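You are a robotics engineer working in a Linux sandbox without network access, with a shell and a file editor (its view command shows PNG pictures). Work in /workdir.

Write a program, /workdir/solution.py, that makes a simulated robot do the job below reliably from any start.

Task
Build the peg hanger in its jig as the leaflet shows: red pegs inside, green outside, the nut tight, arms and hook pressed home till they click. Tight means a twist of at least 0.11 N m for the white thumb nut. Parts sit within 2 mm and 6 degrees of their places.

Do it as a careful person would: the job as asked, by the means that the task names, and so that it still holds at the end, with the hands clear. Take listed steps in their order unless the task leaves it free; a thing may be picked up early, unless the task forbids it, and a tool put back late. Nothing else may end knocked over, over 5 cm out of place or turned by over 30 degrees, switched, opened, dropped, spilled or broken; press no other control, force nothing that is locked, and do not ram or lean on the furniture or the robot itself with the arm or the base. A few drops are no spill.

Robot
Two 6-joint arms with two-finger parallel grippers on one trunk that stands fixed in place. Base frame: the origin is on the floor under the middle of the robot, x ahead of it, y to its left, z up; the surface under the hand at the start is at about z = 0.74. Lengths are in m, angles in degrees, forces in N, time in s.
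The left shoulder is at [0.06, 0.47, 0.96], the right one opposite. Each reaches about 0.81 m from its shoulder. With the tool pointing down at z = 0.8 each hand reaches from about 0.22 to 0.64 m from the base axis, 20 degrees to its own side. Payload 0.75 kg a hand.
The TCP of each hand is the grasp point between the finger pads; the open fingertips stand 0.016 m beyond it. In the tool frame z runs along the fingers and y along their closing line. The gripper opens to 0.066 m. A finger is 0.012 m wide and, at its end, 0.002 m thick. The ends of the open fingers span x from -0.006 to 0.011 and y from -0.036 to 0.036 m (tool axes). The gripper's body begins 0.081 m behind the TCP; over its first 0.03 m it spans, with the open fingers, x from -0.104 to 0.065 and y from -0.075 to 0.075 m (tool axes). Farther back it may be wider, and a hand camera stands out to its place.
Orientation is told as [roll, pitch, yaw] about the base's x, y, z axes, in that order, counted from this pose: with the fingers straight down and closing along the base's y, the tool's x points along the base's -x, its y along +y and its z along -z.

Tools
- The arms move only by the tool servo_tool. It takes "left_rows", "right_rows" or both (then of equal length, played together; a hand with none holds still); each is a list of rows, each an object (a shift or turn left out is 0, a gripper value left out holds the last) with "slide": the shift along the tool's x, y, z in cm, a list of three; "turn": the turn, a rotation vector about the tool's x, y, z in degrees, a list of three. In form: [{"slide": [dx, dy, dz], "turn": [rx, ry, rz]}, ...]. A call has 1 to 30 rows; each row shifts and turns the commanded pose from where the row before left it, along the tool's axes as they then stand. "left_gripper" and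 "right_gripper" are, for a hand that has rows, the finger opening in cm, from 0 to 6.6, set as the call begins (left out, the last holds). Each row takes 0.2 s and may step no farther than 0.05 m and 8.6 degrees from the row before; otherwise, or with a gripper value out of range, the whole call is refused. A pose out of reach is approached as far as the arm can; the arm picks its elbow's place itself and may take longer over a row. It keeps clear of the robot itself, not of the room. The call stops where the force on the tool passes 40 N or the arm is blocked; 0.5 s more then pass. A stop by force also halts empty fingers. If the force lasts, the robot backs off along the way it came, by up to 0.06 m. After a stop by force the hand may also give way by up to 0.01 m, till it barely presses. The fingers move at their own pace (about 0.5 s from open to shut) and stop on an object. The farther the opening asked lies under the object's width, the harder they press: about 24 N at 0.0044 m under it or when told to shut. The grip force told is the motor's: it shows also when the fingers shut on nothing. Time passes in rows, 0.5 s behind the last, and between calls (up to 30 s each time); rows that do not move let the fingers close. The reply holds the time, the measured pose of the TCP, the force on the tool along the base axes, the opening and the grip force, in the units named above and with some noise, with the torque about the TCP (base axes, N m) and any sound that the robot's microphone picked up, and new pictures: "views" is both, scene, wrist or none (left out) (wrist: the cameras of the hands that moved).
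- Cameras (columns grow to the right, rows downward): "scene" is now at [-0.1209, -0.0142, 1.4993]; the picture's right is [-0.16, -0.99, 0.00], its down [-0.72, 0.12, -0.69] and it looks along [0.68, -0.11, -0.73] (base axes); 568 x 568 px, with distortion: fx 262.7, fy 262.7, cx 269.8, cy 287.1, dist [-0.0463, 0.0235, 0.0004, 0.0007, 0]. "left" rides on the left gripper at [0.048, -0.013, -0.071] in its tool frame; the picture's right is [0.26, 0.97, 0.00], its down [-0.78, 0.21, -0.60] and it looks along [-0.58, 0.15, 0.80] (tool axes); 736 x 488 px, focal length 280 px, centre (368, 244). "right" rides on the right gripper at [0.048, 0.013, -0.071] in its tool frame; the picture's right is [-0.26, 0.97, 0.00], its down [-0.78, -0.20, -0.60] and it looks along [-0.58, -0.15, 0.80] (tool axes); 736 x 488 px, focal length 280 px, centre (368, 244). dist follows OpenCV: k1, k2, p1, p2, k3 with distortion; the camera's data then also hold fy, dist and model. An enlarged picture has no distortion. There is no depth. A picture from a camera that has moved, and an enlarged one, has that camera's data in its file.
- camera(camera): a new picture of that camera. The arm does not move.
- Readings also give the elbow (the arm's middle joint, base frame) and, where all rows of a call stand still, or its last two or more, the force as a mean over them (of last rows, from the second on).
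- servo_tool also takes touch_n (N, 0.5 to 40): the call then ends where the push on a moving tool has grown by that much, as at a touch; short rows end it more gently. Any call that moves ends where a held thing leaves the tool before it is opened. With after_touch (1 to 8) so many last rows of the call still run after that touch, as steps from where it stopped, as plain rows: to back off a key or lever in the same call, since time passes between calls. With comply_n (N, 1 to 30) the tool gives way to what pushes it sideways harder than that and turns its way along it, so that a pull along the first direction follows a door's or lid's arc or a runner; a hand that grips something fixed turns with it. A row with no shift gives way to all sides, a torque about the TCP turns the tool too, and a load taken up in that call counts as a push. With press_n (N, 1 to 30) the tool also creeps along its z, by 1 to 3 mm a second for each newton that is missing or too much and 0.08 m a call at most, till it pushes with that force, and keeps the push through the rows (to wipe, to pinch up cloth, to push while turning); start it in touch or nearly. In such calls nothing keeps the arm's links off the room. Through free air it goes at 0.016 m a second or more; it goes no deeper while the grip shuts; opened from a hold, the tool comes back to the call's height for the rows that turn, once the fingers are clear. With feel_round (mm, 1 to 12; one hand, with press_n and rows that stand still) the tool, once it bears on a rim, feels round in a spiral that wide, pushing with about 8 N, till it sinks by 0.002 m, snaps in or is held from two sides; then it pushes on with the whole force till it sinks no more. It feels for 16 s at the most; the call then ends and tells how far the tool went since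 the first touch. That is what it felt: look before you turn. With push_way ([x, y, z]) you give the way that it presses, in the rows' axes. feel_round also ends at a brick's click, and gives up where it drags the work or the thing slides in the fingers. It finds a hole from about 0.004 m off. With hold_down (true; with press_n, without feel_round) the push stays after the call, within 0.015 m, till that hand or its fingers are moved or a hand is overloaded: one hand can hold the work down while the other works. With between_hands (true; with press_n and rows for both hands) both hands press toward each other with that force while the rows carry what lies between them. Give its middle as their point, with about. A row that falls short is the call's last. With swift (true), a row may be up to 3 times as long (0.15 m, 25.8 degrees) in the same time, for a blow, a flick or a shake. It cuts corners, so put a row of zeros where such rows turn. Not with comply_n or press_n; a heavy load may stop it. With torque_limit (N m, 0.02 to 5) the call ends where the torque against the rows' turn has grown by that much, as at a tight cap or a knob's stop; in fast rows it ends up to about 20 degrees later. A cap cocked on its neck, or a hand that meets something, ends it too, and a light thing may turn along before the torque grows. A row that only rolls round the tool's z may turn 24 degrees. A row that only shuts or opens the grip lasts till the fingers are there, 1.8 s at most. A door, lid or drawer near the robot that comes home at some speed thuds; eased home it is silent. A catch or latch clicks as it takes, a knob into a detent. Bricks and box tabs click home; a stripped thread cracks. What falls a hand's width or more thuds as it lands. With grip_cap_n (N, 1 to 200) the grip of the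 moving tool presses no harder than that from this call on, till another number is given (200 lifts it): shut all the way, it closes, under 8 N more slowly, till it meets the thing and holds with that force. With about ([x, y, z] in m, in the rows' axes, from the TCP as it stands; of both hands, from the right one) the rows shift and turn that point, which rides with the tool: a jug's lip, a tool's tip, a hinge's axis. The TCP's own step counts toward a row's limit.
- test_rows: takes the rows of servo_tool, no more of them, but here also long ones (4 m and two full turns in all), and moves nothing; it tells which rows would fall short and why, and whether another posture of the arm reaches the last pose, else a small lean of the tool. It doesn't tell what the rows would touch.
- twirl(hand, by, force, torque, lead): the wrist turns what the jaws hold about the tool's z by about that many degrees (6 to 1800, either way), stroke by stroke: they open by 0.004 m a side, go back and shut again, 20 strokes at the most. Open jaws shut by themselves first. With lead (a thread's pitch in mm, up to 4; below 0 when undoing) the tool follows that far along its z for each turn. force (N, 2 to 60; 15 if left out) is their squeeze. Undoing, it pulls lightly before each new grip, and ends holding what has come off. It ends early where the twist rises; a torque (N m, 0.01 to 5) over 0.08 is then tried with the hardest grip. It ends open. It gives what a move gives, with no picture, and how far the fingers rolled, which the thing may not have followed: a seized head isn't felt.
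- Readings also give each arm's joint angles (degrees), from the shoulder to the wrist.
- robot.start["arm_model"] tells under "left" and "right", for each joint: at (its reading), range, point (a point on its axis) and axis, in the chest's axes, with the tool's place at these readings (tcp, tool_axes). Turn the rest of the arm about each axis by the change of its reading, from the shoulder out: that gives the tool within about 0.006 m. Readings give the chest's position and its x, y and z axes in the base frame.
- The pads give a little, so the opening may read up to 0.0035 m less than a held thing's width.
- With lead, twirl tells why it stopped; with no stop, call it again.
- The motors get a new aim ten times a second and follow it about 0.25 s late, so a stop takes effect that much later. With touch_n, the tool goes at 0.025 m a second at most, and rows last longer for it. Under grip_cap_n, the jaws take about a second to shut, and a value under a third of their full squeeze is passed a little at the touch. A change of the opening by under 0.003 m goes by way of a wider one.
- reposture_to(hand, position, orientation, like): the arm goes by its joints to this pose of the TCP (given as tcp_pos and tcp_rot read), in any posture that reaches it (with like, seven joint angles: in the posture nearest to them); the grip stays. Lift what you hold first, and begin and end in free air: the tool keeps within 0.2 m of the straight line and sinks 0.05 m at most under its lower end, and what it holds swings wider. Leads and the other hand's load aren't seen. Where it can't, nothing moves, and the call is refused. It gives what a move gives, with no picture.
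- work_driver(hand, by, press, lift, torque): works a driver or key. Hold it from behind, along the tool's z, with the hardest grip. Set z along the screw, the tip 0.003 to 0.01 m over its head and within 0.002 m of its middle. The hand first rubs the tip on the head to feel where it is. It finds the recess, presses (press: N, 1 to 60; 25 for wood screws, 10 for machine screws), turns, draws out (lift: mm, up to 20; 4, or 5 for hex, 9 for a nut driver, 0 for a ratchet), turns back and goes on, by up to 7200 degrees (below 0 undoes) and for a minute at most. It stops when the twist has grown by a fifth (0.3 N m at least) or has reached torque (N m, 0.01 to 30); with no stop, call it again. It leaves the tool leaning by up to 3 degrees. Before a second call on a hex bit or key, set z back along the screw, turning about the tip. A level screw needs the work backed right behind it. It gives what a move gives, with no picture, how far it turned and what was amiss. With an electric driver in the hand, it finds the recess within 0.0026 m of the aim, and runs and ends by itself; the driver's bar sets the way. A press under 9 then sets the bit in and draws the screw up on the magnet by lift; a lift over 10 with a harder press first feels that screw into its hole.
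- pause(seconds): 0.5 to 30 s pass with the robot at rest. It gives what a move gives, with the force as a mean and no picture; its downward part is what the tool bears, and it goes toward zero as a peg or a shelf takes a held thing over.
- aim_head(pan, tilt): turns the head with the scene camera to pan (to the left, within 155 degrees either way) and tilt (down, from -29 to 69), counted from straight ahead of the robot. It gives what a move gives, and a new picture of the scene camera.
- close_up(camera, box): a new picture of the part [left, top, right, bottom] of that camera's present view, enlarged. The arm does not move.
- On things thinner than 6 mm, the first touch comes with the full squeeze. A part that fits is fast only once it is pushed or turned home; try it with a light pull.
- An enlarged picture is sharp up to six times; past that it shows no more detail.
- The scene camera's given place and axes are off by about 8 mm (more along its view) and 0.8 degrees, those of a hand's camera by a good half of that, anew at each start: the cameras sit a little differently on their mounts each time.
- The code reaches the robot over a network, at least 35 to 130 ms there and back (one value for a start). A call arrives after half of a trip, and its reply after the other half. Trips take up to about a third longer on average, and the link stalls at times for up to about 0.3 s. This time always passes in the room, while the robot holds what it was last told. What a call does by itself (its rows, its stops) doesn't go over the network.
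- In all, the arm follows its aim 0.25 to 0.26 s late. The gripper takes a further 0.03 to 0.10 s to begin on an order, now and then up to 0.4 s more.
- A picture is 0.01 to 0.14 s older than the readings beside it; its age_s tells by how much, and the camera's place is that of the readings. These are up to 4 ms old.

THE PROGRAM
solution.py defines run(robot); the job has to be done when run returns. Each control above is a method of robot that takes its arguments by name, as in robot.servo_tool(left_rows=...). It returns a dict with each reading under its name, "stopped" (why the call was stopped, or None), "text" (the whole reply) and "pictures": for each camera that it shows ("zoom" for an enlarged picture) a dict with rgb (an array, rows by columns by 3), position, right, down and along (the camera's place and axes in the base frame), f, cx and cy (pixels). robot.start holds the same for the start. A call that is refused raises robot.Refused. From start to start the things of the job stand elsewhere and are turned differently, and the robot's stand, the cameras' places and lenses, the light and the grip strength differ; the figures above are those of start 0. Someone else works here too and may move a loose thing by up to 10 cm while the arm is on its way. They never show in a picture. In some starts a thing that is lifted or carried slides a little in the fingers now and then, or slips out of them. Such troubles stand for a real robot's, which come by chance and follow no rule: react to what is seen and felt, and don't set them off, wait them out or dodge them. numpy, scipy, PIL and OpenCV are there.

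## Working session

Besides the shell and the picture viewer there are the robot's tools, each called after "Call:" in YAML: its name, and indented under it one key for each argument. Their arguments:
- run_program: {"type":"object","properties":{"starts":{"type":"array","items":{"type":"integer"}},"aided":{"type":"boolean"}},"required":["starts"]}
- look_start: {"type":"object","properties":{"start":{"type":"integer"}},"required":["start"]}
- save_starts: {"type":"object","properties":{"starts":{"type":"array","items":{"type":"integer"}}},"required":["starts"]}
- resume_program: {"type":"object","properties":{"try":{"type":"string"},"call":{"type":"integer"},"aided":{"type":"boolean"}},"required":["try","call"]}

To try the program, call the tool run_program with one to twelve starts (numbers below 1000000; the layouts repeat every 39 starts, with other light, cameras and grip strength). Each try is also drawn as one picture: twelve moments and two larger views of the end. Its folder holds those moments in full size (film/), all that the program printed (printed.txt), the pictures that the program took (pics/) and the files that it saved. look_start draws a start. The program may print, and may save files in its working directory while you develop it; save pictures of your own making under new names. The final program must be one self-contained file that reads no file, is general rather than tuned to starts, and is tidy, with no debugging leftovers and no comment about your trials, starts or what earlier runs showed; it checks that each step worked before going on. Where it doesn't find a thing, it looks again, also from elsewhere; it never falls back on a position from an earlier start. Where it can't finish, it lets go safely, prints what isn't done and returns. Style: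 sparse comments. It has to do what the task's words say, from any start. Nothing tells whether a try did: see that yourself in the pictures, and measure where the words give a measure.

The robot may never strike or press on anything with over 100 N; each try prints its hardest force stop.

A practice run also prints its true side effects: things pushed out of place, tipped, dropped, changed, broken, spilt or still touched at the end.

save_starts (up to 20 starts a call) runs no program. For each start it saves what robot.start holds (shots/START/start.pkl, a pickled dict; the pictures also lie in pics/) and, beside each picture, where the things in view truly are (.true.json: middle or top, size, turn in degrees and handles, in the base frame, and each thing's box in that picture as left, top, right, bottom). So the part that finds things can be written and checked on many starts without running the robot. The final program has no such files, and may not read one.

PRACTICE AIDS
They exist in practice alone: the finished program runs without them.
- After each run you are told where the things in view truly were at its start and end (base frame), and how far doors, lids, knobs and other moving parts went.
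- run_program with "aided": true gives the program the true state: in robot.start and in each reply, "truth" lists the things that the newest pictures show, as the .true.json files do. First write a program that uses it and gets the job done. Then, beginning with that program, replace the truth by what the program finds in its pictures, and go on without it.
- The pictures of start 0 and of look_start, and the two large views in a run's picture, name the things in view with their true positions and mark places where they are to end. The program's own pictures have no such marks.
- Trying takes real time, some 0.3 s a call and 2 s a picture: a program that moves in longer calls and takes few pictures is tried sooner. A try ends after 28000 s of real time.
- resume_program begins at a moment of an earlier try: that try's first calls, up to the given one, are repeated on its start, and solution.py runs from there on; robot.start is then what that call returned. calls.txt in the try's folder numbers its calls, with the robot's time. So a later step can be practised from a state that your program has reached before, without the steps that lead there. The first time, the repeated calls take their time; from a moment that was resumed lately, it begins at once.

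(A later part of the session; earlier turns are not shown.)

```bash
cd /workdir/dev; cat p1_geom.py p2_vision.py
```

```text
from collections import namedtuple
from contextlib import suppress
from functools import lru_cache
from itertools import product

import cv2
import numpy as np
from scipy.linalg import block_diag
from scipy.spatial import ConvexHull
from scipy.spatial.transform import Rotation

MM = 0.001
DEG = np.pi / 180
X, Y, Z = np.eye(3)


# ---------------------------------------------------------------- poses

def pose(place=(0, 0, 0), turn=None):
    T = np.eye(4)
    T[:3, 3] = place
    if turn is not None:
        T[:3, :3] = turn
    return T


def rot(vector):
    return cv2.Rodrigues(np.asarray(vector, float))[0]


def rotvec(R):
    return Rotation.from_matrix(R[:3, :3]).as_rotvec()


def inv(T):
    return pose(-T[:3, :3].T @ T[:3, 3], T[:3, :3].T)


def carry(T, points):
    return np.asarray(points) @ T[:3, :3].T + T[:3, 3]


def nudge(T, step):
    """T shifted, and turned about its own origin, along its parent's axes."""
    return pose(T[:3, 3] + step[:3], rot(step[3:]) @ T[:3, :3])


def gap(A, B):
    """The step that nudges B onto A."""
    return np.r_[A[:3, 3] - B[:3, 3], rotvec(A[:3, :3] @ B[:3, :3].T)]


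def norm(v):
    return np.linalg.norm(v, axis=-1)


def unit(v):
    return v / (norm(v)[..., None] + 1e-12)


def wrap(angle, period=2 * np.pi):
    return (angle + period / 2) % period - period / 2


def heading(v):
    return np.arctan2(v[1], v[0])


def flat(place, yaw=0.0):
    return pose(place, rot(Z * yaw))


def raised(T, height):
    return pose(Z * height) @ T


def between(a, b):
    """The shortest turn that takes direction a to direction b."""
    axis = np.cross(a, b)
    if norm(axis) < 1e-6:
        axis = 1e-9 * np.cross(a, np.eye(3)[abs(a).argmin()])
    return rot(axis / norm(axis) * np.arctan2(norm(axis), a @ b))


def slant(a, b=Z):
    return np.arccos(np.clip(a @ b, -1, 1))


def lever(p):
    """Maps a step about the point p to the same step about the origin."""
    return np.block([[np.eye(3), np.cross(np.eye(3), p)], [np.zeros((3, 3)), np.eye(3)]])


def spread(shift, turn):
    """The covariance of a step, from its deviations in mm and degrees."""
    return np.diag(np.r_[np.ones(3) * shift * MM, np.ones(3) * turn * DEG] ** 2)


def rolling(axis, turn):
    """The covariance of a turn about one axis."""
    return block_diag(np.zeros((3, 3)), np.outer(axis, axis) * (turn * DEG) ** 2)


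# ---------------------------------------------------------------- meshes (sizes in mm)

def loft(loops, closed=False):
    """A solid through loops of equal length: capped, or joined into a ring."""
    loops = np.asarray(loops, float)
    m, n = loops.shape[:2]
    faces = []
    for i in range(m if closed else m - 1):
        a, b = i * n, (i + 1) % m * n
        for j in range(n):
            k = (j + 1) % n
            faces += [(a + j, a + k, b + k), (a + j, b + k, b + j)]
    if not closed:
        last = (m - 1) * n
        for j in range(1, n - 1):
            faces += [(0, j + 1, j), (last, last + j, last + j + 1)]
    points, faces = loops.reshape(-1, 3), np.array(faces)
    if np.linalg.det(points[faces]).sum() < 0:
        faces = faces[:, ::-1]
    return points, faces


def lathe(profile, at=(0, 0), closed=False, n=24):
    a = (np.arange(n) + 0.5) * 2 * np.pi / n
    scale = 2 ** 0.5 if n == 4 else 2 / (1 + np.cos(np.pi / n))
    return loft([np.c_[at[0] + scale * r * np.cos(a), at[1] + scale * r * np.sin(a), np.full(n, z)]
                 for r, z in profile], closed)


def stack(*layers):
    """A solid through rectangles (x0, x1, y0, y1, z)."""
    return loft([[(x0, y0, z), (x1, y0, z), (x1, y1, z), (x0, y1, z)] for x0, x1, y0, y1, z in layers])


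def box(x0, x1, y0, y1, z0, z1):
    return stack((x0, x1, y0, y1, z0), (x0, x1, y0, y1, z1))


def tube(path, radius, n=16):
    """A round bar along a path of (x, z) points."""
    path = np.array([(x, 0, z) for x, z in path], float)
    side = np.cross(Y, unit(np.gradient(path, axis=0)))
    a = np.arange(n)[:, None] * 2 * np.pi / n
    return loft([p + radius * (np.cos(a) * s + np.sin(a) * Y) for p, s in zip(path, side)])


def spun(solid, degrees):
    return solid[0] @ rot(Z * degrees * DEG).T, solid[1]


class Mesh:
    """Solids with their edges; those under `hiding` only cover what lies behind them."""

    def __init__(self, *solids, hiding=(), rough=0.15):
        self.rough = rough * MM
        points, faces, edges = [], [], {}
        for i, (p, f) in enumerate([*solids, *hiding]):
            for face in f + sum(map(len, points)):
                if i < len(solids):
                    for a, b in zip(face, np.roll(face, 1)):
                        edges.setdefault((min(a, b), max(a, b)), []).append(len(faces))
                faces.append(face)
            points.append(p * MM)
        self.points, self.faces = np.vstack(points), np.array(faces)
        a, b, c = self.points[self.faces].transpose(1, 0, 2)
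        self.normals = unit(np.cross(b - a, c - a) * 1e6)
        self.offsets = (self.normals * a).sum(1)
        self.edges = np.array(list(edges), int).reshape(-1, 2)
        self.beside = np.array(list(edges.values()), int).reshape(-1, 2)
        self.sharp = self.normals[self.beside].prod(1).sum(1) < np.cos(28 * DEG)
        self.middle = (self.points.min(0) + self.points.max(0)) / 2
        self.radius = norm(self.points - self.middle).max()
        self.blocks = []
        for p in points:
            low, high = p.min(0), p.max(0)
            middle, half = (low + high) / 2, (high - low) / 2
            self.blocks.append((middle, half, half[0] * (norm((p - middle)[:, :2]).max() < 1.1 * half[:2].min())))
        self.skin = self.dotted(0.006)

    def dotted(self, spacing):
        """Points spread over the surface."""
        corners = self.points[self.faces]
        area = norm(np.cross(corners[:, 1] - corners[:, 0], corners[:, 2] - corners[:, 0]))
        corners = np.repeat(corners, np.minimum(np.ceil(2 * area / spacing ** 2), 200).astype(int), 0)
        shares = np.random.default_rng(0).dirichlet([0.5] * 3, len(corners))
        points = np.vstack([self.points, (corners * shares[..., None]).sum(1)])
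        return points[np.unique(np.floor(points / spacing), axis=0, return_index=True)[1]]

    def distance(self, points):
        """From each point to the nearest of the boxes and cylinders that hold the solids."""
        middle, half, rounding = map(np.array, zip(*self.blocks))
        out = abs(points[:, None] - middle) - half
        side = out[..., :2] + rounding[:, None]
        side = norm(np.maximum(side, 0)) + np.minimum(side.max(-1), 0) - rounding
        up = out[..., 2]
        return (np.hypot(np.maximum(side, 0), np.maximum(up, 0)) + np.minimum(np.maximum(side, up), 0)).min(1)


# ---------------------------------------------------------------- pictures

OTHER, PURPLE, WHITE, RED, GREEN, BLACK, WOOD = range(7)


def ramp(value, low, high):
    return np.clip((value - low) / (high - low), 0, 1)


class Picture:
    def __init__(self, data, wood=None):
        rgb = np.asarray(data['rgb'], np.uint8)
        self.f, self.centre = data['f'], np.array([data['cx'], data['cy']], float)
        if data.get('dist') is not None:
            K = np.array([[self.f, 0, data['cx']], [0, data.get('fy', self.f), data['cy']], [0, 0, 1]])
            straight = K.copy()
            straight[1, 1] = self.f
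            rgb = cv2.undistort(rgb, K, np.array(data['dist'], float), None, straight)
        self.size = np.array(rgb.shape[1::-1])
        u, _, v = np.linalg.svd(np.array([data['right'], data['down'], data['along']]).T)
        self.told = pose(data['position'], u @ v)
        self.rgb = cv2.GaussianBlur(rgb.astype(np.float32), (0, 0), 0.8)
        self.wood = self.wood_colour() if wood is None else wood
        self.colours = self.classify()
        self.cache = {}

    def wood_colour(self):
        px = self.rgb[::4, ::4].reshape(-1, 3) + 1
        r, g, b = px.T
        woody = (r > 60) & (r < 250) & (g > 0.55 * r) & (g < 0.9 * r) & (b < 0.85 * g) & (b > 0.25 * r)
        return np.median(px[woody], 0) if woody.sum() > 200 else np.array([180.0, 125.0, 80.0])

    def classify(self):
        """How much each pixel looks like each colour, judged against the wood in the same light."""
        r, g, b = self.rgb.transpose(2, 0, 1) + 4
        wr, wg, wb = self.wood + 4
        blue, red = np.log(b / g * wg / wb), np.log(r / g * wg / wr)
        light = np.log(np.maximum(np.maximum(r / wr, g / wg), 0.6 * b / wb))
        maps = np.zeros(r.shape + (7,), np.float32)
        tint = red + 0.6 * blue
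        maps[..., PURPLE] = ramp(tint, 0.05, 0.25) * ramp(blue - red, 0.05, 0.25) * ramp(blue, 0.35, 0.55)
        maps[..., RED] = ramp(tint, 0.3, 0.55) * ramp(red - blue, -0.15, 0.1)
        maps[..., GREEN] = ramp(-tint, 0.22, 0.45)
        maps[..., BLACK] = ramp(-light, 0.6, 1.1) * (1 - maps.max(-1))
        maps[..., WHITE] = (ramp(blue - red, 0.12, 0.4) * ramp(np.log(b / wb), -1.0, 0.0)
                            * ramp(-blue, -0.6, -0.45) * ramp(red, -0.6, -0.45))
        return maps

    def blurred(self, colour, width):
        if (colour, width) not in self.cache:
            self.cache[colour, width] = cv2.GaussianBlur(self.colours[..., colour], (0, 0), 0.6 * width)
        return self.cache[colour, width]

    def project(self, points):
        return self.centre + self.f * points[..., :2] / np.maximum(points[..., 2:], 1e-3)

    def rays(self, pixels):
        return np.c_[(pixels - self.centre) / self.f, np.ones(len(pixels))]

    def holds(self, pixels, margin=0):
        return ((pixels >= margin) & (pixels < self.size - margin)).all(-1)

    def sees(self, mesh, T):
        middle = carry(T, mesh.middle)
        low, high = -self.centre / self.f, (self.size - self.centre) / self.f
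        walls = unit(np.array([[1, 0, -low[0]], [0, 1, -low[1]], [-1, 0, high[0]], [0, -1, high[1]]]))
        return (walls @ middle > -mesh.radius).all()


def cast(rays, scene):
    """Depth, index in the scene and normal of what each ray meets first."""
    depth, hit, normal = np.full(len(rays), 9.0), np.full(len(rays), -1), np.zeros((len(rays), 3))
    for i, (mesh, T, _) in enumerate(scene):
        near = np.nonzero(norm(np.cross(unit(rays), carry(T, mesh.middle))) < mesh.radius)[0]
        front = mesh.normals @ inv(T)[:3, 3] > mesh.offsets
        if not len(near) or not front.any():
            continue
        a, b, c = carry(T, mesh.points)[mesh.faces[front]].transpose(1, 0, 2)
        d = rays[near]
        inside = (d @ np.cross(a, b).T <= 0) & (d @ np.cross(b, c).T <= 0) & (d @ np.cross(c, a).T <= 0)
        ray, face = np.nonzero(inside)
        n = (mesh.normals[front] @ T[:3, :3].T)[face]
        z = (n * a[face]).sum(1) / np.minimum((n * d[ray]).sum(1), -1e-9)
        order = np.argsort(-z)
        order = order[(z[order] > 0) & (z[order] < depth[near[ray[order]]])]
        k = near[ray[order]]
        depth[k], hit[k], normal[k] = z[order], i, n[order]
    return depth, hit, normal


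class Edges:
    """Points on the edges that a scene of (mesh, pose in the camera, colour) should show."""

    def __init__(self, pic, scene, wanted, spacing=6.0):
        rows = []
        for i in wanted:
            mesh, T, _ = scene[i]
            front = (mesh.normals @ inv(T)[:3, 3] > mesh.offsets)[mesh.beside]
            ends = carry(T, mesh.points)[mesh.edges]
            ids = np.nonzero(((front[:, 0] != front[:, 1]) | (mesh.sharp & front[:, 0]))
                             & (ends[:, :, 2].min(1) > 0.008))[0]
            px = pic.project(ends[ids])
            length = np.minimum(norm(px[:, 1] - px[:, 0]), 900) + 1e-6
            marks = np.arange(spacing / 2, length.sum(), spacing)
            k = np.searchsorted(np.cumsum(length), marks)
            t = 1 - (np.cumsum(length)[k] - marks) / length[k]
            a, b = ends[ids[k]].transpose(1, 0, 2)
            rows.append(np.c_[a + t[:, None] * (b - a), unit(px[k, 1] - px[k, 0]), np.full(len(k), i)])
        rows = np.vstack(rows) if rows else np.zeros((0, 6))
        rows = rows[pic.holds(pic.project(rows[:, :3]), 4)]
        px, across = pic.project(rows[:, :3]), rows[:, [4, 3]] * [1, -1]
        depth, hit, normal = cast(pic.rays(np.vstack([px, px - 1.5 * across, px + 1.5 * across])), scene)
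        depth, hit, normal = depth.reshape(3, -1), hit.reshape(3, -1), normal.reshape(3, -1, 3)
        colours = np.array([c for _, _, c in scene] + [OTHER])[hit[1:]]
        z, own = rows[:, 2], rows[:, 5].astype(int)
        shown = (depth[0] > z - 0.0006) & (hit[1:] == own).any(0)
        shown &= ((hit[1:] == own) | (depth[1:] > z - 0.002)).all(0)
        shown &= ((colours[0] != colours[1]) | ((normal[1] * normal[2]).sum(1) < np.cos(28 * DEG))
                  | (abs(depth[1] - depth[2]) > 0.005))
        self.item, self.points, self.pixels, self.across = own[shown], rows[shown, :3], px[shown], across[shown]
        self.colours = colours[:, shown]
        self.outline = self.colours[0] != self.colours[1]
        self.shaded = (self.colours == WHITE) & (normal[1:, shown] @ pic.told[2, :3] < 0.5)
        self.grazed = self.shaded & (abs((normal[1:, shown] * unit(self.points)).sum(-1)) < 0.47)
        self.telling = self.outline | (self.shaded[0] != self.shaded[1])

    def search(self, pic, reach):
        """Scores how well each place within `reach` pixels across an edge looks like that edge."""
        line = self.pixels[:, None] - 0.5 + np.arange(-reach - 4, reach + 5)[:, None] * self.across[:, None]
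        side = self.across[:, None, ::-1] * [1.5, -1.5]
        maps = [(line + k * side).astype(np.float32) for k in (0, -1, 1)]
        rgb = sum(cv2.remap(pic.rgb, m, None, cv2.INTER_LINEAR, borderMode=cv2.BORDER_REPLICATE) for m in maps) / 3
        at = np.clip(np.rint(line).astype(int), 0, pic.size - 1)
        first, second = (pic.colours[at[..., 1], at[..., 0], c[:, None]] for c in self.colours)
        contrast = norm(rgb[:, 4:-2] - rgb[:, 2:-4]) / (norm(rgb[:, 3:-3]) + 60)
        tinted = ~np.isin(self.colours, (OTHER, WOOD))
        rise = (tinted[0, :, None] * (first[:, :-6] - first[:, 6:])
                + tinted[1, :, None] * (second[:, 6:] - second[:, :-6]))
        inside = np.maximum(tinted[0, :, None] * first[:, :-6], tinted[1, :, None] * second[:, 6:])
        match = np.where(self.outline[:, None], 0.12 + np.maximum(ramp(rise, 0.0, 0.6), 0.35 * inside),
                         0.5 * np.minimum(first[:, :-6], first[:, 6:]))
        match[~tinted.any(0)] = 0.5
        lit = np.where(self.shaded[0, :, None], second[:, 6:], first[:, :-6])
        crease = self.telling & ~self.outline
        match[crease] = 0.12 + 0.7 * lit[crease]
        dim = self.shaded.any(0) & ~crease
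        match[dim] = 0.4 + 0.15 * match[dim]
        mid, before, after = contrast[:, 1:-1], contrast[:, :-2], contrast[:, 2:]
        peak = (mid >= before) & (mid > after)
        vertex = 0.5 * (before - after) / np.minimum(before - 2 * mid + after, -1e-9)
        self.offsets = np.arange(-reach, reach + 1) + peak * vertex
        self.scores = peak * match[:, 1:-1] * ramp(mid, 0.012, 0.07)

    def match(self, expected, width):
        """The best-looking edge near each expected offset, and its weight."""
        weights = self.scores / (1 + ((self.offsets - expected[:, None]) / width[:, None]) ** 2)
        k = weights.argmax(1)[:, None]
        return np.take_along_axis(self.offsets, k, 1)[:, 0], np.take_along_axis(self.scores, k, 1)[:, 0]

    def slopes(self, pic):
        """Pixels moved across the edge for each metre that its point moves along the camera's axes."""
        p, n = self.points, self.across
        return pic.f / p[:, 2:] * np.c_[n, -(n * p[:, :2]).sum(1) / p[:, 2]]


def paint(pic, scene, shrink):
    """A small picture of which item of the scene covers each pixel."""
    labels = np.full(tuple(pic.size[::-1] // shrink), -1, np.int16)
    for i in np.argsort([-norm(carry(T, mesh.middle)) for mesh, T, _ in scene]):
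        mesh, T, _ = scene[i]
        corners = carry(T, mesh.points)[mesh.faces[mesh.normals @ inv(T)[:3, 3] > mesh.offsets]]
        corners = corners[corners[:, :, 2].min(1) > 0.004]
        for face in np.rint((pic.project(corners) / shrink - 0.5) * 8).astype(np.int32):
            cv2.fillConvexPoly(labels, face, int(i), shift=3)
    return labels


def likeness(pic, edges, shift, inset):
    """How well the edges, put at each set of pixels in `shift`, part the colours that they should."""
    total = 0
    for side, sign in enumerate((-1, 1)):
        plain = (edges.outline | edges.grazed[1 - side]) & ~edges.grazed[side]
        for colour in set(edges.colours[side, edges.telling]) - {OTHER, WOOD}:
            for way, chosen in ((1, plain), (-1, edges.outline)):
                k = chosen & (edges.colours[side] == colour)
                if k.any():
                    at = (shift[:, k] + way * sign * inset * edges.across[k] - 0.5).astype(np.float32)
                    total = total + way * cv2.remap(pic.blurred(colour, inset), at, None, cv2.INTER_LINEAR,
                                                    borderMode=cv2.BORDER_REPLICATE).sum(1)
    return total / max(1, edges.outline.sum())


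def rough_fit(pic, edges, origin, cov, insets, count=1500):
    """The likeliest step of a thing about its origin, by annealed random search."""
    random = np.random.default_rng(0)
    values, vectors = np.linalg.eigh(cov)
    root = vectors * np.sqrt(np.maximum(values, 0))
    draws = 1.4 * random.normal(size=(count, 6))
    for n, inset in enumerate(insets):
        steps = draws @ root.T
        turns = Rotation.from_rotvec(steps[:, 3:]).as_matrix()
        points = (edges.points - origin) @ turns.transpose(0, 2, 1) + (origin + steps[:, :3])[:, None]
        order = np.argsort(0.006 * (draws ** 2).sum(1) - likeness(pic, edges, pic.project(points), inset))
        best, kept = steps[order[0]], draws[order[:20]]
        draws = np.vstack([kept, np.repeat(kept, 30, 0) + 0.7 * 0.6 ** n * random.normal(size=(600, 6))])
    return best
```

```bash
cd /workdir/dev; cat p3_things.py p4_belief.py p5_hand.py
```

```text
# ---------------------------------------------------------------- the things

def ring(x):
    return lathe([(11.9, 0), (11.9, 8.8), (8.9, 8.8), (7.75, 7.5), (7.75, 0)], (x, 0), True)


def around(solid):
    return [spun(solid, angle) for angle in (0, 90, 180, 270)]


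def finger(side, width):
    def layer(x0, x1, inner, outer, z):
        return x0, x1, side * (width / 2 + inner), side * (width / 2 + outer), z

    waist = layer(-18, 17.5, 4.55, 22, -30)
    bulge = loft([[(17.8 + 9.8 * np.cos(a), side * (width / 2 + y), -49.6 + 9.8 * np.sin(a))
                   for a in np.arange(12) * np.pi / 6] for y in (6.6, 25.6)])
    return (stack(layer(-1.8, 8.2, 0, 1.65, 16), waist), bulge, stack(waist, layer(-26, 22, 7, 26, -57)),
            stack(layer(-17, 19, 7, 26, -57), layer(-17, 19, 9, 26, -81)))


@lru_cache(maxsize=99)
def fingers(width):
    left, right = finger(1, width), finger(-1, width)
    return Mesh(left[0], right[0], hiding=left[1:] + right[1:])


LOOP = [(0, 32.6), (0, 33.7), (3.5, 40)]
LOOP += [(21.8 * np.cos(a), 65.4 + 21.8 * np.sin(a)) for a in np.linspace(-56, 204, 22) * DEG]
SOCKET = lathe([(10.4, -12.5), (10.4, 0), (7.9, 0), (6.7, -1.4), (6.7, -12.5)], (20, 0), True, 4)

HUB = Mesh(lathe([(33, -15.4), (33, -12.5)], n=40), *around(SOCKET), lathe([(5.9, -12.5), (5.9, 45.5), (4.45, 48)]))
JIG = Mesh(box(-120, 120, -120, 120, -91, -74.5), box(-30, 30, -30, 30, -74.5, -16),
           *around(box(94, 102, -11.7, 11.7, -74.5, -0.5)))
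BOARD = Mesh(box(-125, 125, -130, 130, -9, 0), box(58.5, 66.5, -120, 120, 0, 11.5),
             *[lathe([(10.2, 0), (10.2, 4.6), (7.4, 4.6), (7.4, 0)], (-16, y), True, 4) for y in (-90, -30, 30, 90)],
             *[lathe([(5, 0), (5, 8)], (-80, y), n=12) for y in (0, 80)])
RACK = Mesh(box(-100, 100, -120, 120, -75, -67),
            *[box(x - 18, x + 18, *span) for x in (-50, 30)
              for span in ((-110, 110, -6, 0), (-110, -100, -67, -6), (100, 110, -67, -6))])
ARM = Mesh(box(-6.35, 42.2, -6.35, 6.35, 0, 8.8), box(61.8, 94.2, -6.35, 6.35, 0, 8.8), ring(52), ring(104),
           box(-6.35, 6.35, -6.35, 6.35, -12, 0))
DISC = Mesh(lathe([(6.4, 0), (27.7, 0), (27.7, 8.8), (24.7, 11), (6.4, 11)], closed=True, n=40))
NUT = Mesh(lathe([(6.4, 0), (13.4, 0), (13.4, 12.6), (6.4, 12.6)], closed=True), rough=0.3)
PEG = Mesh(lathe([(10.8, 0), (10.8, 9), (8.85, 11.6)]), lathe([(7.05, -10.4), (7.05, 0)]),
           stack((-4, 4, -2.9, 2.9, -58.3), (-4, 4, -5.4, 5.4, -47.6), (-4, 4, -5.7, 5.7, -10.4)))
HOOK = Mesh(lathe([(9.55, 0), (9.55, 19.8), (4.1, 25.1)]), lathe([(3.6, 24.8), (3.6, 33.7)], n=16), tube(LOOP, 3.6))
HOOK.blocks[2:] = [(np.array([x, 0, z]) * MM, np.full(3, 3.6 * MM), 3.6 * MM) for x, z in LOOP]
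PALM = Mesh(box(-30, 30, -75, 75, -111, -81), box(22, 65, -24, 24, -92, -60), box(-104, -30, -23, 23, -135, -81),
            box(-32, 32, -30, 30, -225, -111))
GROUND = Mesh(box(200, 1000, -1000, 1000, -40, 0), box(-300, 215, -700, 700, -40, 92))


class Pinch:
    """A place to grip: how far the fingertips pass its centre, and the lines to close along (none if it is round)."""

    def __init__(self, centre, width, depth, *lines):
        self.centre, self.width, self.depth, self.lines = np.array(centre) * MM, width, depth * MM, lines


class Kind:
    """A sort of part: how it can lie, the pinch that it is fitted by, and those that it is passed on by."""

    def __init__(self, mesh, weight, downs, pinch, *spares):
        self.mesh, self.pinch, self.spares = mesh, pinch, spares or (pinch,)
        self.tip = Z * mesh.points[:, 2].min()
        planes = ConvexHull(mesh.points).equations
        heights = -planes @ np.r_[np.array(weight) * MM, 1]
        faces = [planes[(heights - 0.1 * planes[:, :3] @ down).argmin()] for down in downs]
        self.rests = [pose(-Z * face[3], between(face[:3], -Z)) for face in faces]


ARMS = Kind(ARM, (44, 0, 3), (-Z, Z, Y, -Y), Pinch((24, 0, 4.5), 12.6, 6, Y),
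            Pinch((78, 0, 4.4), 12.6, 5, Y), Pinch((78, 0, 4.4), 8.8, 5, Z))
DISCS = Kind(DISC, (0, 0, 5), (-Z, Z), Pinch((0, 0, 5), 56, 3.5))
NUTS = Kind(NUT, (0, 0, 6), (-Z, X), Pinch((0, 0, 7), 28, 4.5), Pinch((0, 0, 6.3), 12.6, -4, Z))
PEGS = Kind(PEG, (0, 0, -12), (X, Y, -Z, Z), Pinch((0, 0, 6), 21.8, 4.5), Pinch((0, 0, -30), 9.5, 4))
HOOKS = Kind(HOOK, (0, 0, 35), (-Z, Y, -Y, X, -X, *product((0.8, -0.8), (0.6, -0.6), [0])),
             Pinch((0, 0, 12), 19, 7, Y, X), Pinch((21.8, 0, 65.4), 7.2, 3), Pinch((-21.8, 0, 65.4), 7.2, 3))


# ---------------------------------------------------------------- what is known

class Belief:
    """One Gaussian over the errors of all frames: joints, cameras and things."""

    def __init__(self):
        self.frames, self.cov = [], np.zeros((0, 0))

    def add(self, frame, cov):
        self.frames.append(frame)
        self.cov = block_diag(self.cov, cov)
        return slice(len(self.cov) - 6, len(self.cov))

    def sway(self, frame):
        G = np.zeros((6, len(self.cov)))
        while frame is not None:
            G[:, frame.slot] = frame.basis()
            frame = frame.parent
        return G

    def relative(self, frame, viewer):
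        """The frame as the viewer has it, and how each error would nudge that pose."""
        back = inv(viewer.world)
        axes = block_diag(back[:3, :3], back[:3, :3])
        return back @ frame.world, axes @ lever(-frame.world[:3, 3]) @ (self.sway(frame) - self.sway(viewer))

    def correct(self, step):
        for frame in self.frames:
            frame.correct(step[frame.slot])

    def learn(self, G, information, pull, noise):
        cross = self.cov @ G.T
        gain = cross @ np.linalg.inv(np.eye(len(G)) + information @ (G @ cross + noise))
        self.correct(gain @ pull)
        self.cov -= gain @ information @ cross.T
        self.cov = (self.cov + self.cov.T) / 2


class Frame:
    def __init__(self, belief, parent, local, cov):
        self.belief, self.parent, self.local = belief, parent, local
        self.slot = belief.add(self, cov)

    @property
    def world(self):
        return self.local if self.parent is None else self.parent.world @ self.local

    @property
    def place(self):
        return self.world[:3, 3]

    def basis(self):
        R = np.eye(3) if self.parent is None else self.parent.world[:3, :3]
        return lever(self.place) @ block_diag(R, R)

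    def correct(self, step):
        self.local = nudge(self.local, step)

    def doubt(self, cov, keep=1.0):
        self.belief.cov[self.slot] *= keep
        self.belief.cov[:, self.slot] *= keep
        self.belief.cov[self.slot, self.slot] += cov

    def put(self, parent, local, cov):
        self.parent, self.local = parent, local
        self.doubt(cov, 0.0)


class Body(Frame):
    def __init__(self, name, mesh, colour, parent, local, cov):
        super().__init__(parent.belief, parent, local, cov)
        self.name, self.mesh, self.colour, self.fast = name, mesh, colour, False

    @property
    def middle(self):
        return carry(self.world, self.mesh.middle)

    @property
    def points(self):
        return carry(self.world, self.mesh.skin)

    @property
    def base(self):
        """The lowest of the things that it rides on, short of the table."""
        return self.parent.base if isinstance(self.parent.parent, Body) else self


class Joints(Frame):
    """An arm, whose errors are the offsets of its joint readings."""

    def __init__(self, belief, model, chest):
        used = [i for i, axis in enumerate(model['axis']) if any(axis)]
        self.pivots, axes = np.array(model['point'])[used] + chest, unit(np.array(model['axis'])[used])
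        u, _, v = np.linalg.svd(np.array(model['tool_axes']).T)
        self.end = pose(np.array(model['tcp']) + chest, u @ v)
        forearm = self.pivots[4] - self.pivots[3]
        signs = np.sign([axes[0] @ Z, 1, 1, axes[3] @ forearm, 1, axes[5] @ self.end[:3, 2]])
        self.axes, self.at = signs[:, None] * axes, signs * np.array(model['at'])[used] * DEG
        self.limits = np.sort(signs[:, None] * np.array(model['range'])[used] * DEG)
        self.shoulder, self.wrist = self.pivots[1], carry(inv(self.end), self.pivots[4])
        self.links = norm(np.diff(self.pivots[[1, 2, 4]], axis=0))
        self.zero = np.zeros(6)
        self.zero = self.at - self.guess(self.end)[0]
        self.q, self.offsets = self.at.copy(), np.zeros(6)
        super().__init__(belief, None, self.end, np.diag(np.array([1, 0.5, 0.7, 2, 2, 2]) * DEG) ** 2)

    def forward(self, q):
        """The tool's pose, and its step for each joint's turn."""
        T, axes, pivots = np.eye(4), np.zeros((6, 3)), np.zeros((6, 3))
        for i, (axis, pivot) in enumerate(zip(self.axes, self.pivots)):
            axes[i], pivots[i] = T[:3, :3] @ axis, carry(T, pivot)
            R = rot(axis * (q[i] - self.at[i]))
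            T = T @ pose(pivot - R @ pivot, R)
        T = T @ self.end
        return T, np.vstack([np.cross(axes, T[:3, 3] - pivots).T, axes.T])

    def guess(self, T):
        """Near joint angles for one tool pose or many, and the reach that is left."""
        def angle(a, b, axis):
            return np.arctan2((np.cross(a, b) * axis).sum(-1), (a * b).sum(-1))

        out = T[..., :3, 3] + T[..., :3, :3] @ self.wrist - self.shoulder
        length, (upper, lower) = norm(out), self.links
        left = unit(np.cross(Z, out))
        rise = np.arcsin(out[..., 2] / length)
        first = np.arccos(np.clip((length ** 2 + upper ** 2 - lower ** 2) / (2 * length * upper), -1, 1))
        second = np.arccos(np.clip((length ** 2 + lower ** 2 - upper ** 2) / (2 * length * lower), -1, 1))
        forearm = np.cross(left, Z) * np.cos(rise - second)[..., None] + Z * np.sin(rise - second)[..., None]
        y, z = T[..., :3, 1], T[..., :3, 2]
        hinge = unit(np.cross(forearm, z))
        q = [angle(Y, left, Z), -rise - first, first + second,
             angle(left, hinge, forearm), angle(forearm, z, hinge), angle(hinge, y, z)]
        return np.stack(q, -1) + self.zero, upper + lower - length

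    def within_reach(self, T, spare):
        out = carry(T, self.wrist) - self.shoulder
        room = np.sqrt((self.links.sum() - spare) ** 2 - out[2] ** 2) - norm(out[:2])
        return pose(unit(out * [1, 1, 0]) * min(room, 0)) @ T

    def inverse(self, T):
        q = self.guess(T)[0]
        for _ in range(5):
            now, J = self.forward(q)
            q = q + np.linalg.solve(J.T @ J + 1e-6 * np.eye(6), J.T @ gap(T, now))
        return q

    def basis(self):
        return lever(self.place) @ self.jacobian

    def correct(self, step):
        self.offsets = self.offsets + step
        self.local, self.jacobian = self.forward(self.q + self.offsets)


class Sighting:
    """The edges of a body, or of its riders, fitted to a picture. `slack` is a frame and more doubt for it."""

    def __init__(self, pic, camera, body, bodies, riders=(), slack=None):
        self.pic, self.fit = pic, None
        self.frame, self.slack = slack or (body, spread(0, 0))
        belief, back = body.belief, inv(camera.world)
        self.group = [(b, inv(body.world) @ b.world) for b in riders or [body] if pic.sees(b.mesh, back @ b.world)]
        if not self.group:
            return
        self.T, self.G = belief.relative(body, camera)
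        sight = carry(self.T, body.mesh.middle)
        self.noise = spread(0.12, 0.12) + block_diag(np.outer(sight, sight) * 0.003 ** 2, np.zeros((3, 3)))
        self.noise += spread(1, 0.6) * bool(riders)
        errors = belief.cov.copy()
        errors[self.frame.slot, self.frame.slot] += self.slack
        cov = self.G @ errors @ self.G.T + self.noise
        self.share = errors @ self.G.T @ np.linalg.inv(cov)
        self.others = [(b, *belief.relative(b, camera)) for b in bodies
                       if b not in (riders or [body]) and pic.sees(b.mesh, back @ b.world)]
        self.spacing = np.clip(pic.f * self.group[0][0].mesh.radius / norm(sight) / 14, 2.5, 7) * len(self.group) ** 0.5
        self.fit = self.solve(cov, 0.5 * MM if riders else body.mesh.rough)

    def outline(self, step):
        scene = [(b.mesh, nudge(self.T, step) @ local, b.colour) for b, local in self.group]
        scene += [(b.mesh, nudge(T, G @ self.share @ step), b.colour) for b, T, G in self.others]
        edges = Edges(self.pic, scene, range(len(self.group)), self.spacing)
        slopes, own = edges.slopes(self.pic), np.array([b.colour for b, _ in self.group])[edges.item]
        swell = np.where(edges.colours[0] == own, 1, -1) * edges.outline
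        return edges, np.c_[slopes, np.cross(edges.points - self.T[:3, 3] - step[:3], slopes), swell]

    def solve(self, cov, rough):
        """Gives the share of the outline that fits; None if it is out of sight."""
        x, prior = np.zeros(7), np.linalg.inv(block_diag(cov, 0.4 ** 2))
        edges, J = self.outline(x[:6])
        if edges.outline.sum() < 15:
            return None
        vague = np.sqrt(np.mean((J[:, :6] @ cov * J[:, :6]).sum(1)))
        if vague > 2:
            insets = [w for w in (12, 8, 6, 4) if w < vague] + [3, 2.5, 2]
            x[:6] = rough_fit(self.pic, edges, self.T[:3, 3], cov, insets)
        for reach in (7, 4):
            if x.any():
                edges, J = self.outline(x[:6])
            if edges.outline.sum() < 15:
                return None
            edges.search(self.pic, reach)
            sigma = np.hypot(0.45, rough * self.pic.f / edges.points[:, 2])
            start = np.r_[x[:6], 0]
            for width in np.geomspace(reach, 1.5, 4):
                expected = J @ (x - start)
                offsets, scores = edges.match(expected, width * np.maximum(sigma, 1))
                weights = scores / (1 + ((offsets - expected) / (width * np.maximum(sigma, 1))) ** 2) ** 2
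                weights *= min(1, 50 / (weights.sum() + 1e-9)) / sigma ** 2
                information, pull = J.T * weights @ J, J.T * weights @ (offsets + J @ start)
                x = np.linalg.solve(information + prior, pull)
        swell = information[:6, 6] / (information[6, 6] + prior[6, 6])
        self.information = information[:6, :6] - np.outer(swell, information[6, :6])
        self.pull, self.step = pull[:6] - swell * pull[6], x[:6]
        self.shift = np.median(abs(J[:, :6] @ self.step) * edges.points[:, 2]) * 1.5 / self.pic.f
        fit = np.mean(((abs(offsets - J @ (x - start)) < 2.5 * sigma) & (scores > 0.25))[edges.telling])
        return fit if x @ prior @ x < 45 else min(fit, 0.49)


def seen(fit):
    return fit is not None and fit >= 0.5


def track(pic, camera, body, bodies, riders=(), slacks=()):
    """Learns from a sighting. Where it fits poorly, a clearly better one with more slack takes its place."""
    best = Sighting(pic, camera, body, bodies, riders)
    for slack in slacks:
        if best.fit is None or best.fit > 0.8:
            break
        other = Sighting(pic, camera, body, bodies, riders, slack)
        if other.fit and other.fit > max(best.fit + 0.12, 0.64 + min(10 * other.shift, 0.14)):
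            best = other
    if seen(best.fit):
        best.frame.doubt(best.slack)
        body.belief.learn(best.G, best.information, best.pull, best.noise)
    return best.fit


# ---------------------------------------------------------------- the hands

OPEN = 66
SAG = np.array([0, 0.05, 0.02, 0.1, 0.0, 0])
LAG = np.array([0.3, 0.7, 0.45, 0.1, 0.15, 0.45]) * DEG
STIFFNESS = np.array([90, 235, 225, 50, 95, 50])
STILL = {'slide': [0, 0, 0], 'turn': [0, 0, 0]}


class Trouble(Exception):
    """The job cannot go on."""


class Mishap(Exception):
    """A step went wrong and can be tried again."""


def tool_turn(roll, pitch, yaw):
    return Rotation.from_euler('xyz', [roll, pitch, yaw], degrees=True).as_matrix() @ np.diag([-1.0, 1.0, -1.0])


def rows_between(A, B, pace):
    turn, shift = rotvec(A[:3, :3].T @ B[:3, :3]), B[:3, 3] - A[:3, 3]
    n = int(max(norm(shift) / pace, norm(turn) / (8 * DEG))) + 1
    return [{'slide': (shift @ A[:3, :3] @ rot(turn * i / n) * 100 / n).tolist(), 'turn': (turn / n / DEG).tolist()}
            for i in range(n)]


@lru_cache(maxsize=99)
def gripper_points(width):
    """Points on the gripper, and the room that each should have."""
    points = np.vstack([fingers(width).skin, PALM.dotted(0.014)])
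    return points, np.minimum(0.001 + 0.09 * (0.016 - points[:, 2]), 0.01)


class Hand:
    """Moves the true tool, allowing for the offsets, sag and friction of its joints."""

    def __init__(self, name, start, belief, call):
        self.name, self.call = name, call
        self.joints = Joints(belief, start['arm_model'][name], start['chest position'])
        self.tool = Body('fingers', None, BLACK, self.joints, np.eye(4), spread(1, 0.3))
        self.palm = Body('palm', PALM, BLACK, self.tool, np.eye(4), spread(0, 0))
        self.read(start)
        self.mount = inv(self.reading) @ Picture(start['pictures'][name]).told
        self.camera = Frame(belief, self.tool, self.mount, spread(7, 0.5))
        self.aim = self.joints.q + self.sag(self.joints.q)
        self.held = None

    def read(self, reply):
        self.width = reply[self.name + '_width'] / MM
        self.tool.mesh = fingers(round(self.width, 1))
        self.sense(pose(reply[self.name + '_tcp_pos'], tool_turn(*reply[self.name + '_tcp_rot'])))

    def sense(self, reading):
        self.reading, q = reading, self.joints.inverse(reading)
        keep = np.exp(-0.003 - norm((q - self.joints.q) * [4, 4, 3, 2, 2, 1]))
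        self.tool.correct((keep - 1) * gap(self.tool.local, np.eye(4)))
        self.tool.doubt((1 - keep ** 2) * spread(0.8, 0.25), keep)
        self.joints.q = q
        self.joints.correct(0)

    @property
    def emptied(self):
        return self.width < 0.4 * self.held.pinch.width

    def sag(self, q):
        T, J = self.joints.forward(q)
        return SAG * (J[2] + np.cross(J[3:].T, -0.1 * T[:3, 2])[:, 2])

    def angles(self, T):
        """The readings at which the tool is truly at T."""
        return self.joints.inverse(self.joints.within_reach(T @ inv(self.tool.local), 0.002)) - self.joints.offsets

    def strain(self, T):
        """How awkward tool poses are for the arm; infinite beyond its limits."""
        q, spare = self.joints.guess(T)
        read = q - self.joints.offsets
        margin = np.minimum(read - self.joints.limits[:, 0], self.joints.limits[:, 1] - read) / DEG
        short = np.stack([(0.034 - spare) / 0.009, (7 - margin[..., 1]) / 1.6, (28 - margin[..., 5]) / 7,
                          (abs(q[..., 3]) / DEG - 40) / 12, (30 - q[..., 4] / DEG) / 5], -1)
        lean = np.arccos(np.clip(-T[..., 2, 2], -1, 1)) / (25 * DEG)
        return np.where(short.max(-1) < 3.2, (np.maximum(short, 0) ** 2).sum(-1) + lean ** 2, np.inf)

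    def toil(self, T, height):
        return np.maximum(self.strain(T), self.strain(raised(T, height)))

    def send(self, aims, grip=None, pace=0.04, rest=0, **options):
        rows, T = [], self.joints.forward(self.aim)[0]
        for aim in aims:
            self.aim = np.clip(aim, self.joints.limits[:, 0] + 0.01, self.joints.limits[:, 1] - 0.01)
            self.aim[2] = max(self.aim[2], self.joints.zero[2] + 7 * DEG)
            T, last = self.joints.forward(self.aim)[0], T
            rows += rows_between(last, T, pace)
        rows += [STILL] * rest
        if grip is not None:
            options[self.name + '_gripper'] = float(np.clip(grip, 0, OPEN)) / 10
        for i in range(0, len(rows), 30):
            reply = self.call('servo_tool', **{self.name + '_rows': rows[i:i + 30]}, **options)
            if reply['stopped'] or 'out of reach' in reply['text']:
                self.aim = self.joints.q + self.sag(self.joints.q)
            if self.held and self.emptied:
                raise Mishap(f'the {self.held.name} slipped out')
            if reply['stopped']:
                break
        return reply

    def move(self, *poses, free=True, **options):
        """Along straight lines through the poses. In free air the outcome also shows where the aim stands."""
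        start = self.joints.q
        path = [self.angles(T) for T in poses]
        ways = np.tanh(np.diff([start, *path], axis=0) / (0.5 * DEG))
        reply = self.send([q + self.sag(q) + LAG * way for q, way in zip([start, *path], [ways[0], *ways])], **options)
        if free and abs(self.joints.q - path[-1]).max() > 8 * DEG:
            raise Mishap(f'the {self.name} arm did not follow')
        if free:
            rest = self.joints.q + self.sag(self.joints.q)
            lag = self.aim - rest
            lag += 0.6 * ways[-1] ** 4 * (LAG * ways[-1] - lag)
            self.aim = rest + np.clip(lag, -2 * LAG - 0.3 * DEG, 2 * LAG + 0.3 * DEG)
        return reply

    def miss(self, goal, point):
        """The step to the goal, about a point that rides with the tool."""
        return gap(goal @ pose(point), self.tool.world @ pose(point))

    def trim(self, step, point):
        """A small step, made mostly by the joints that stick least."""
        J = lever(-carry(self.tool.world, point)) @ self.joints.basis()
        weights = 1 / np.r_[[0.4 * MM] * 3, [1.0 * DEG] * 3] ** 2
        shy = 1 / (np.array([0.2, 0.2, 1.5, 4, 4, 4]) * DEG) ** 2
        turn = np.linalg.solve(J.T * weights @ J + np.diag(shy), J.T * weights @ step)
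        return self.send([self.aim + turn * [1.3, 1.3, 1.1, 0.9, 0.8, 1.2]])

    def settle(self, goal, point=np.zeros(3), across=1.0, up=1.5, turn=2.0, tries=7):
        for _ in range(tries):
            step = self.miss(goal, point)
            if norm(step[:2]) < across * MM and abs(step[2]) < up * MM and norm(step[3:]) < turn * DEG:
                return True
            if norm(step[:3]) > 6 * MM or norm(step[3:]) > 3 * DEG:
                self.move(goal)
            else:
                self.trim(step, point)
        return False

    def torques(self, force):
        """What the joints bear when the fingertips press down with that force."""
        return -force * (lever(-0.012 * self.tool.world[:3, 2]) @ self.joints.jacobian)[2]

    def push(self, goal, force):
        """Aims so far beyond the goal that the soft joints press down with that force."""
        q, torques = self.angles(goal), self.torques(force)
        return self.send([q + self.sag(q) + torques / STIFFNESS + LAG * np.tanh(torques / 1.5)], pace=0.004, rest=2)

    def grip(self, width, rest=2, **options):
        return self.send([], grip=width, rest=rest, **options)
```

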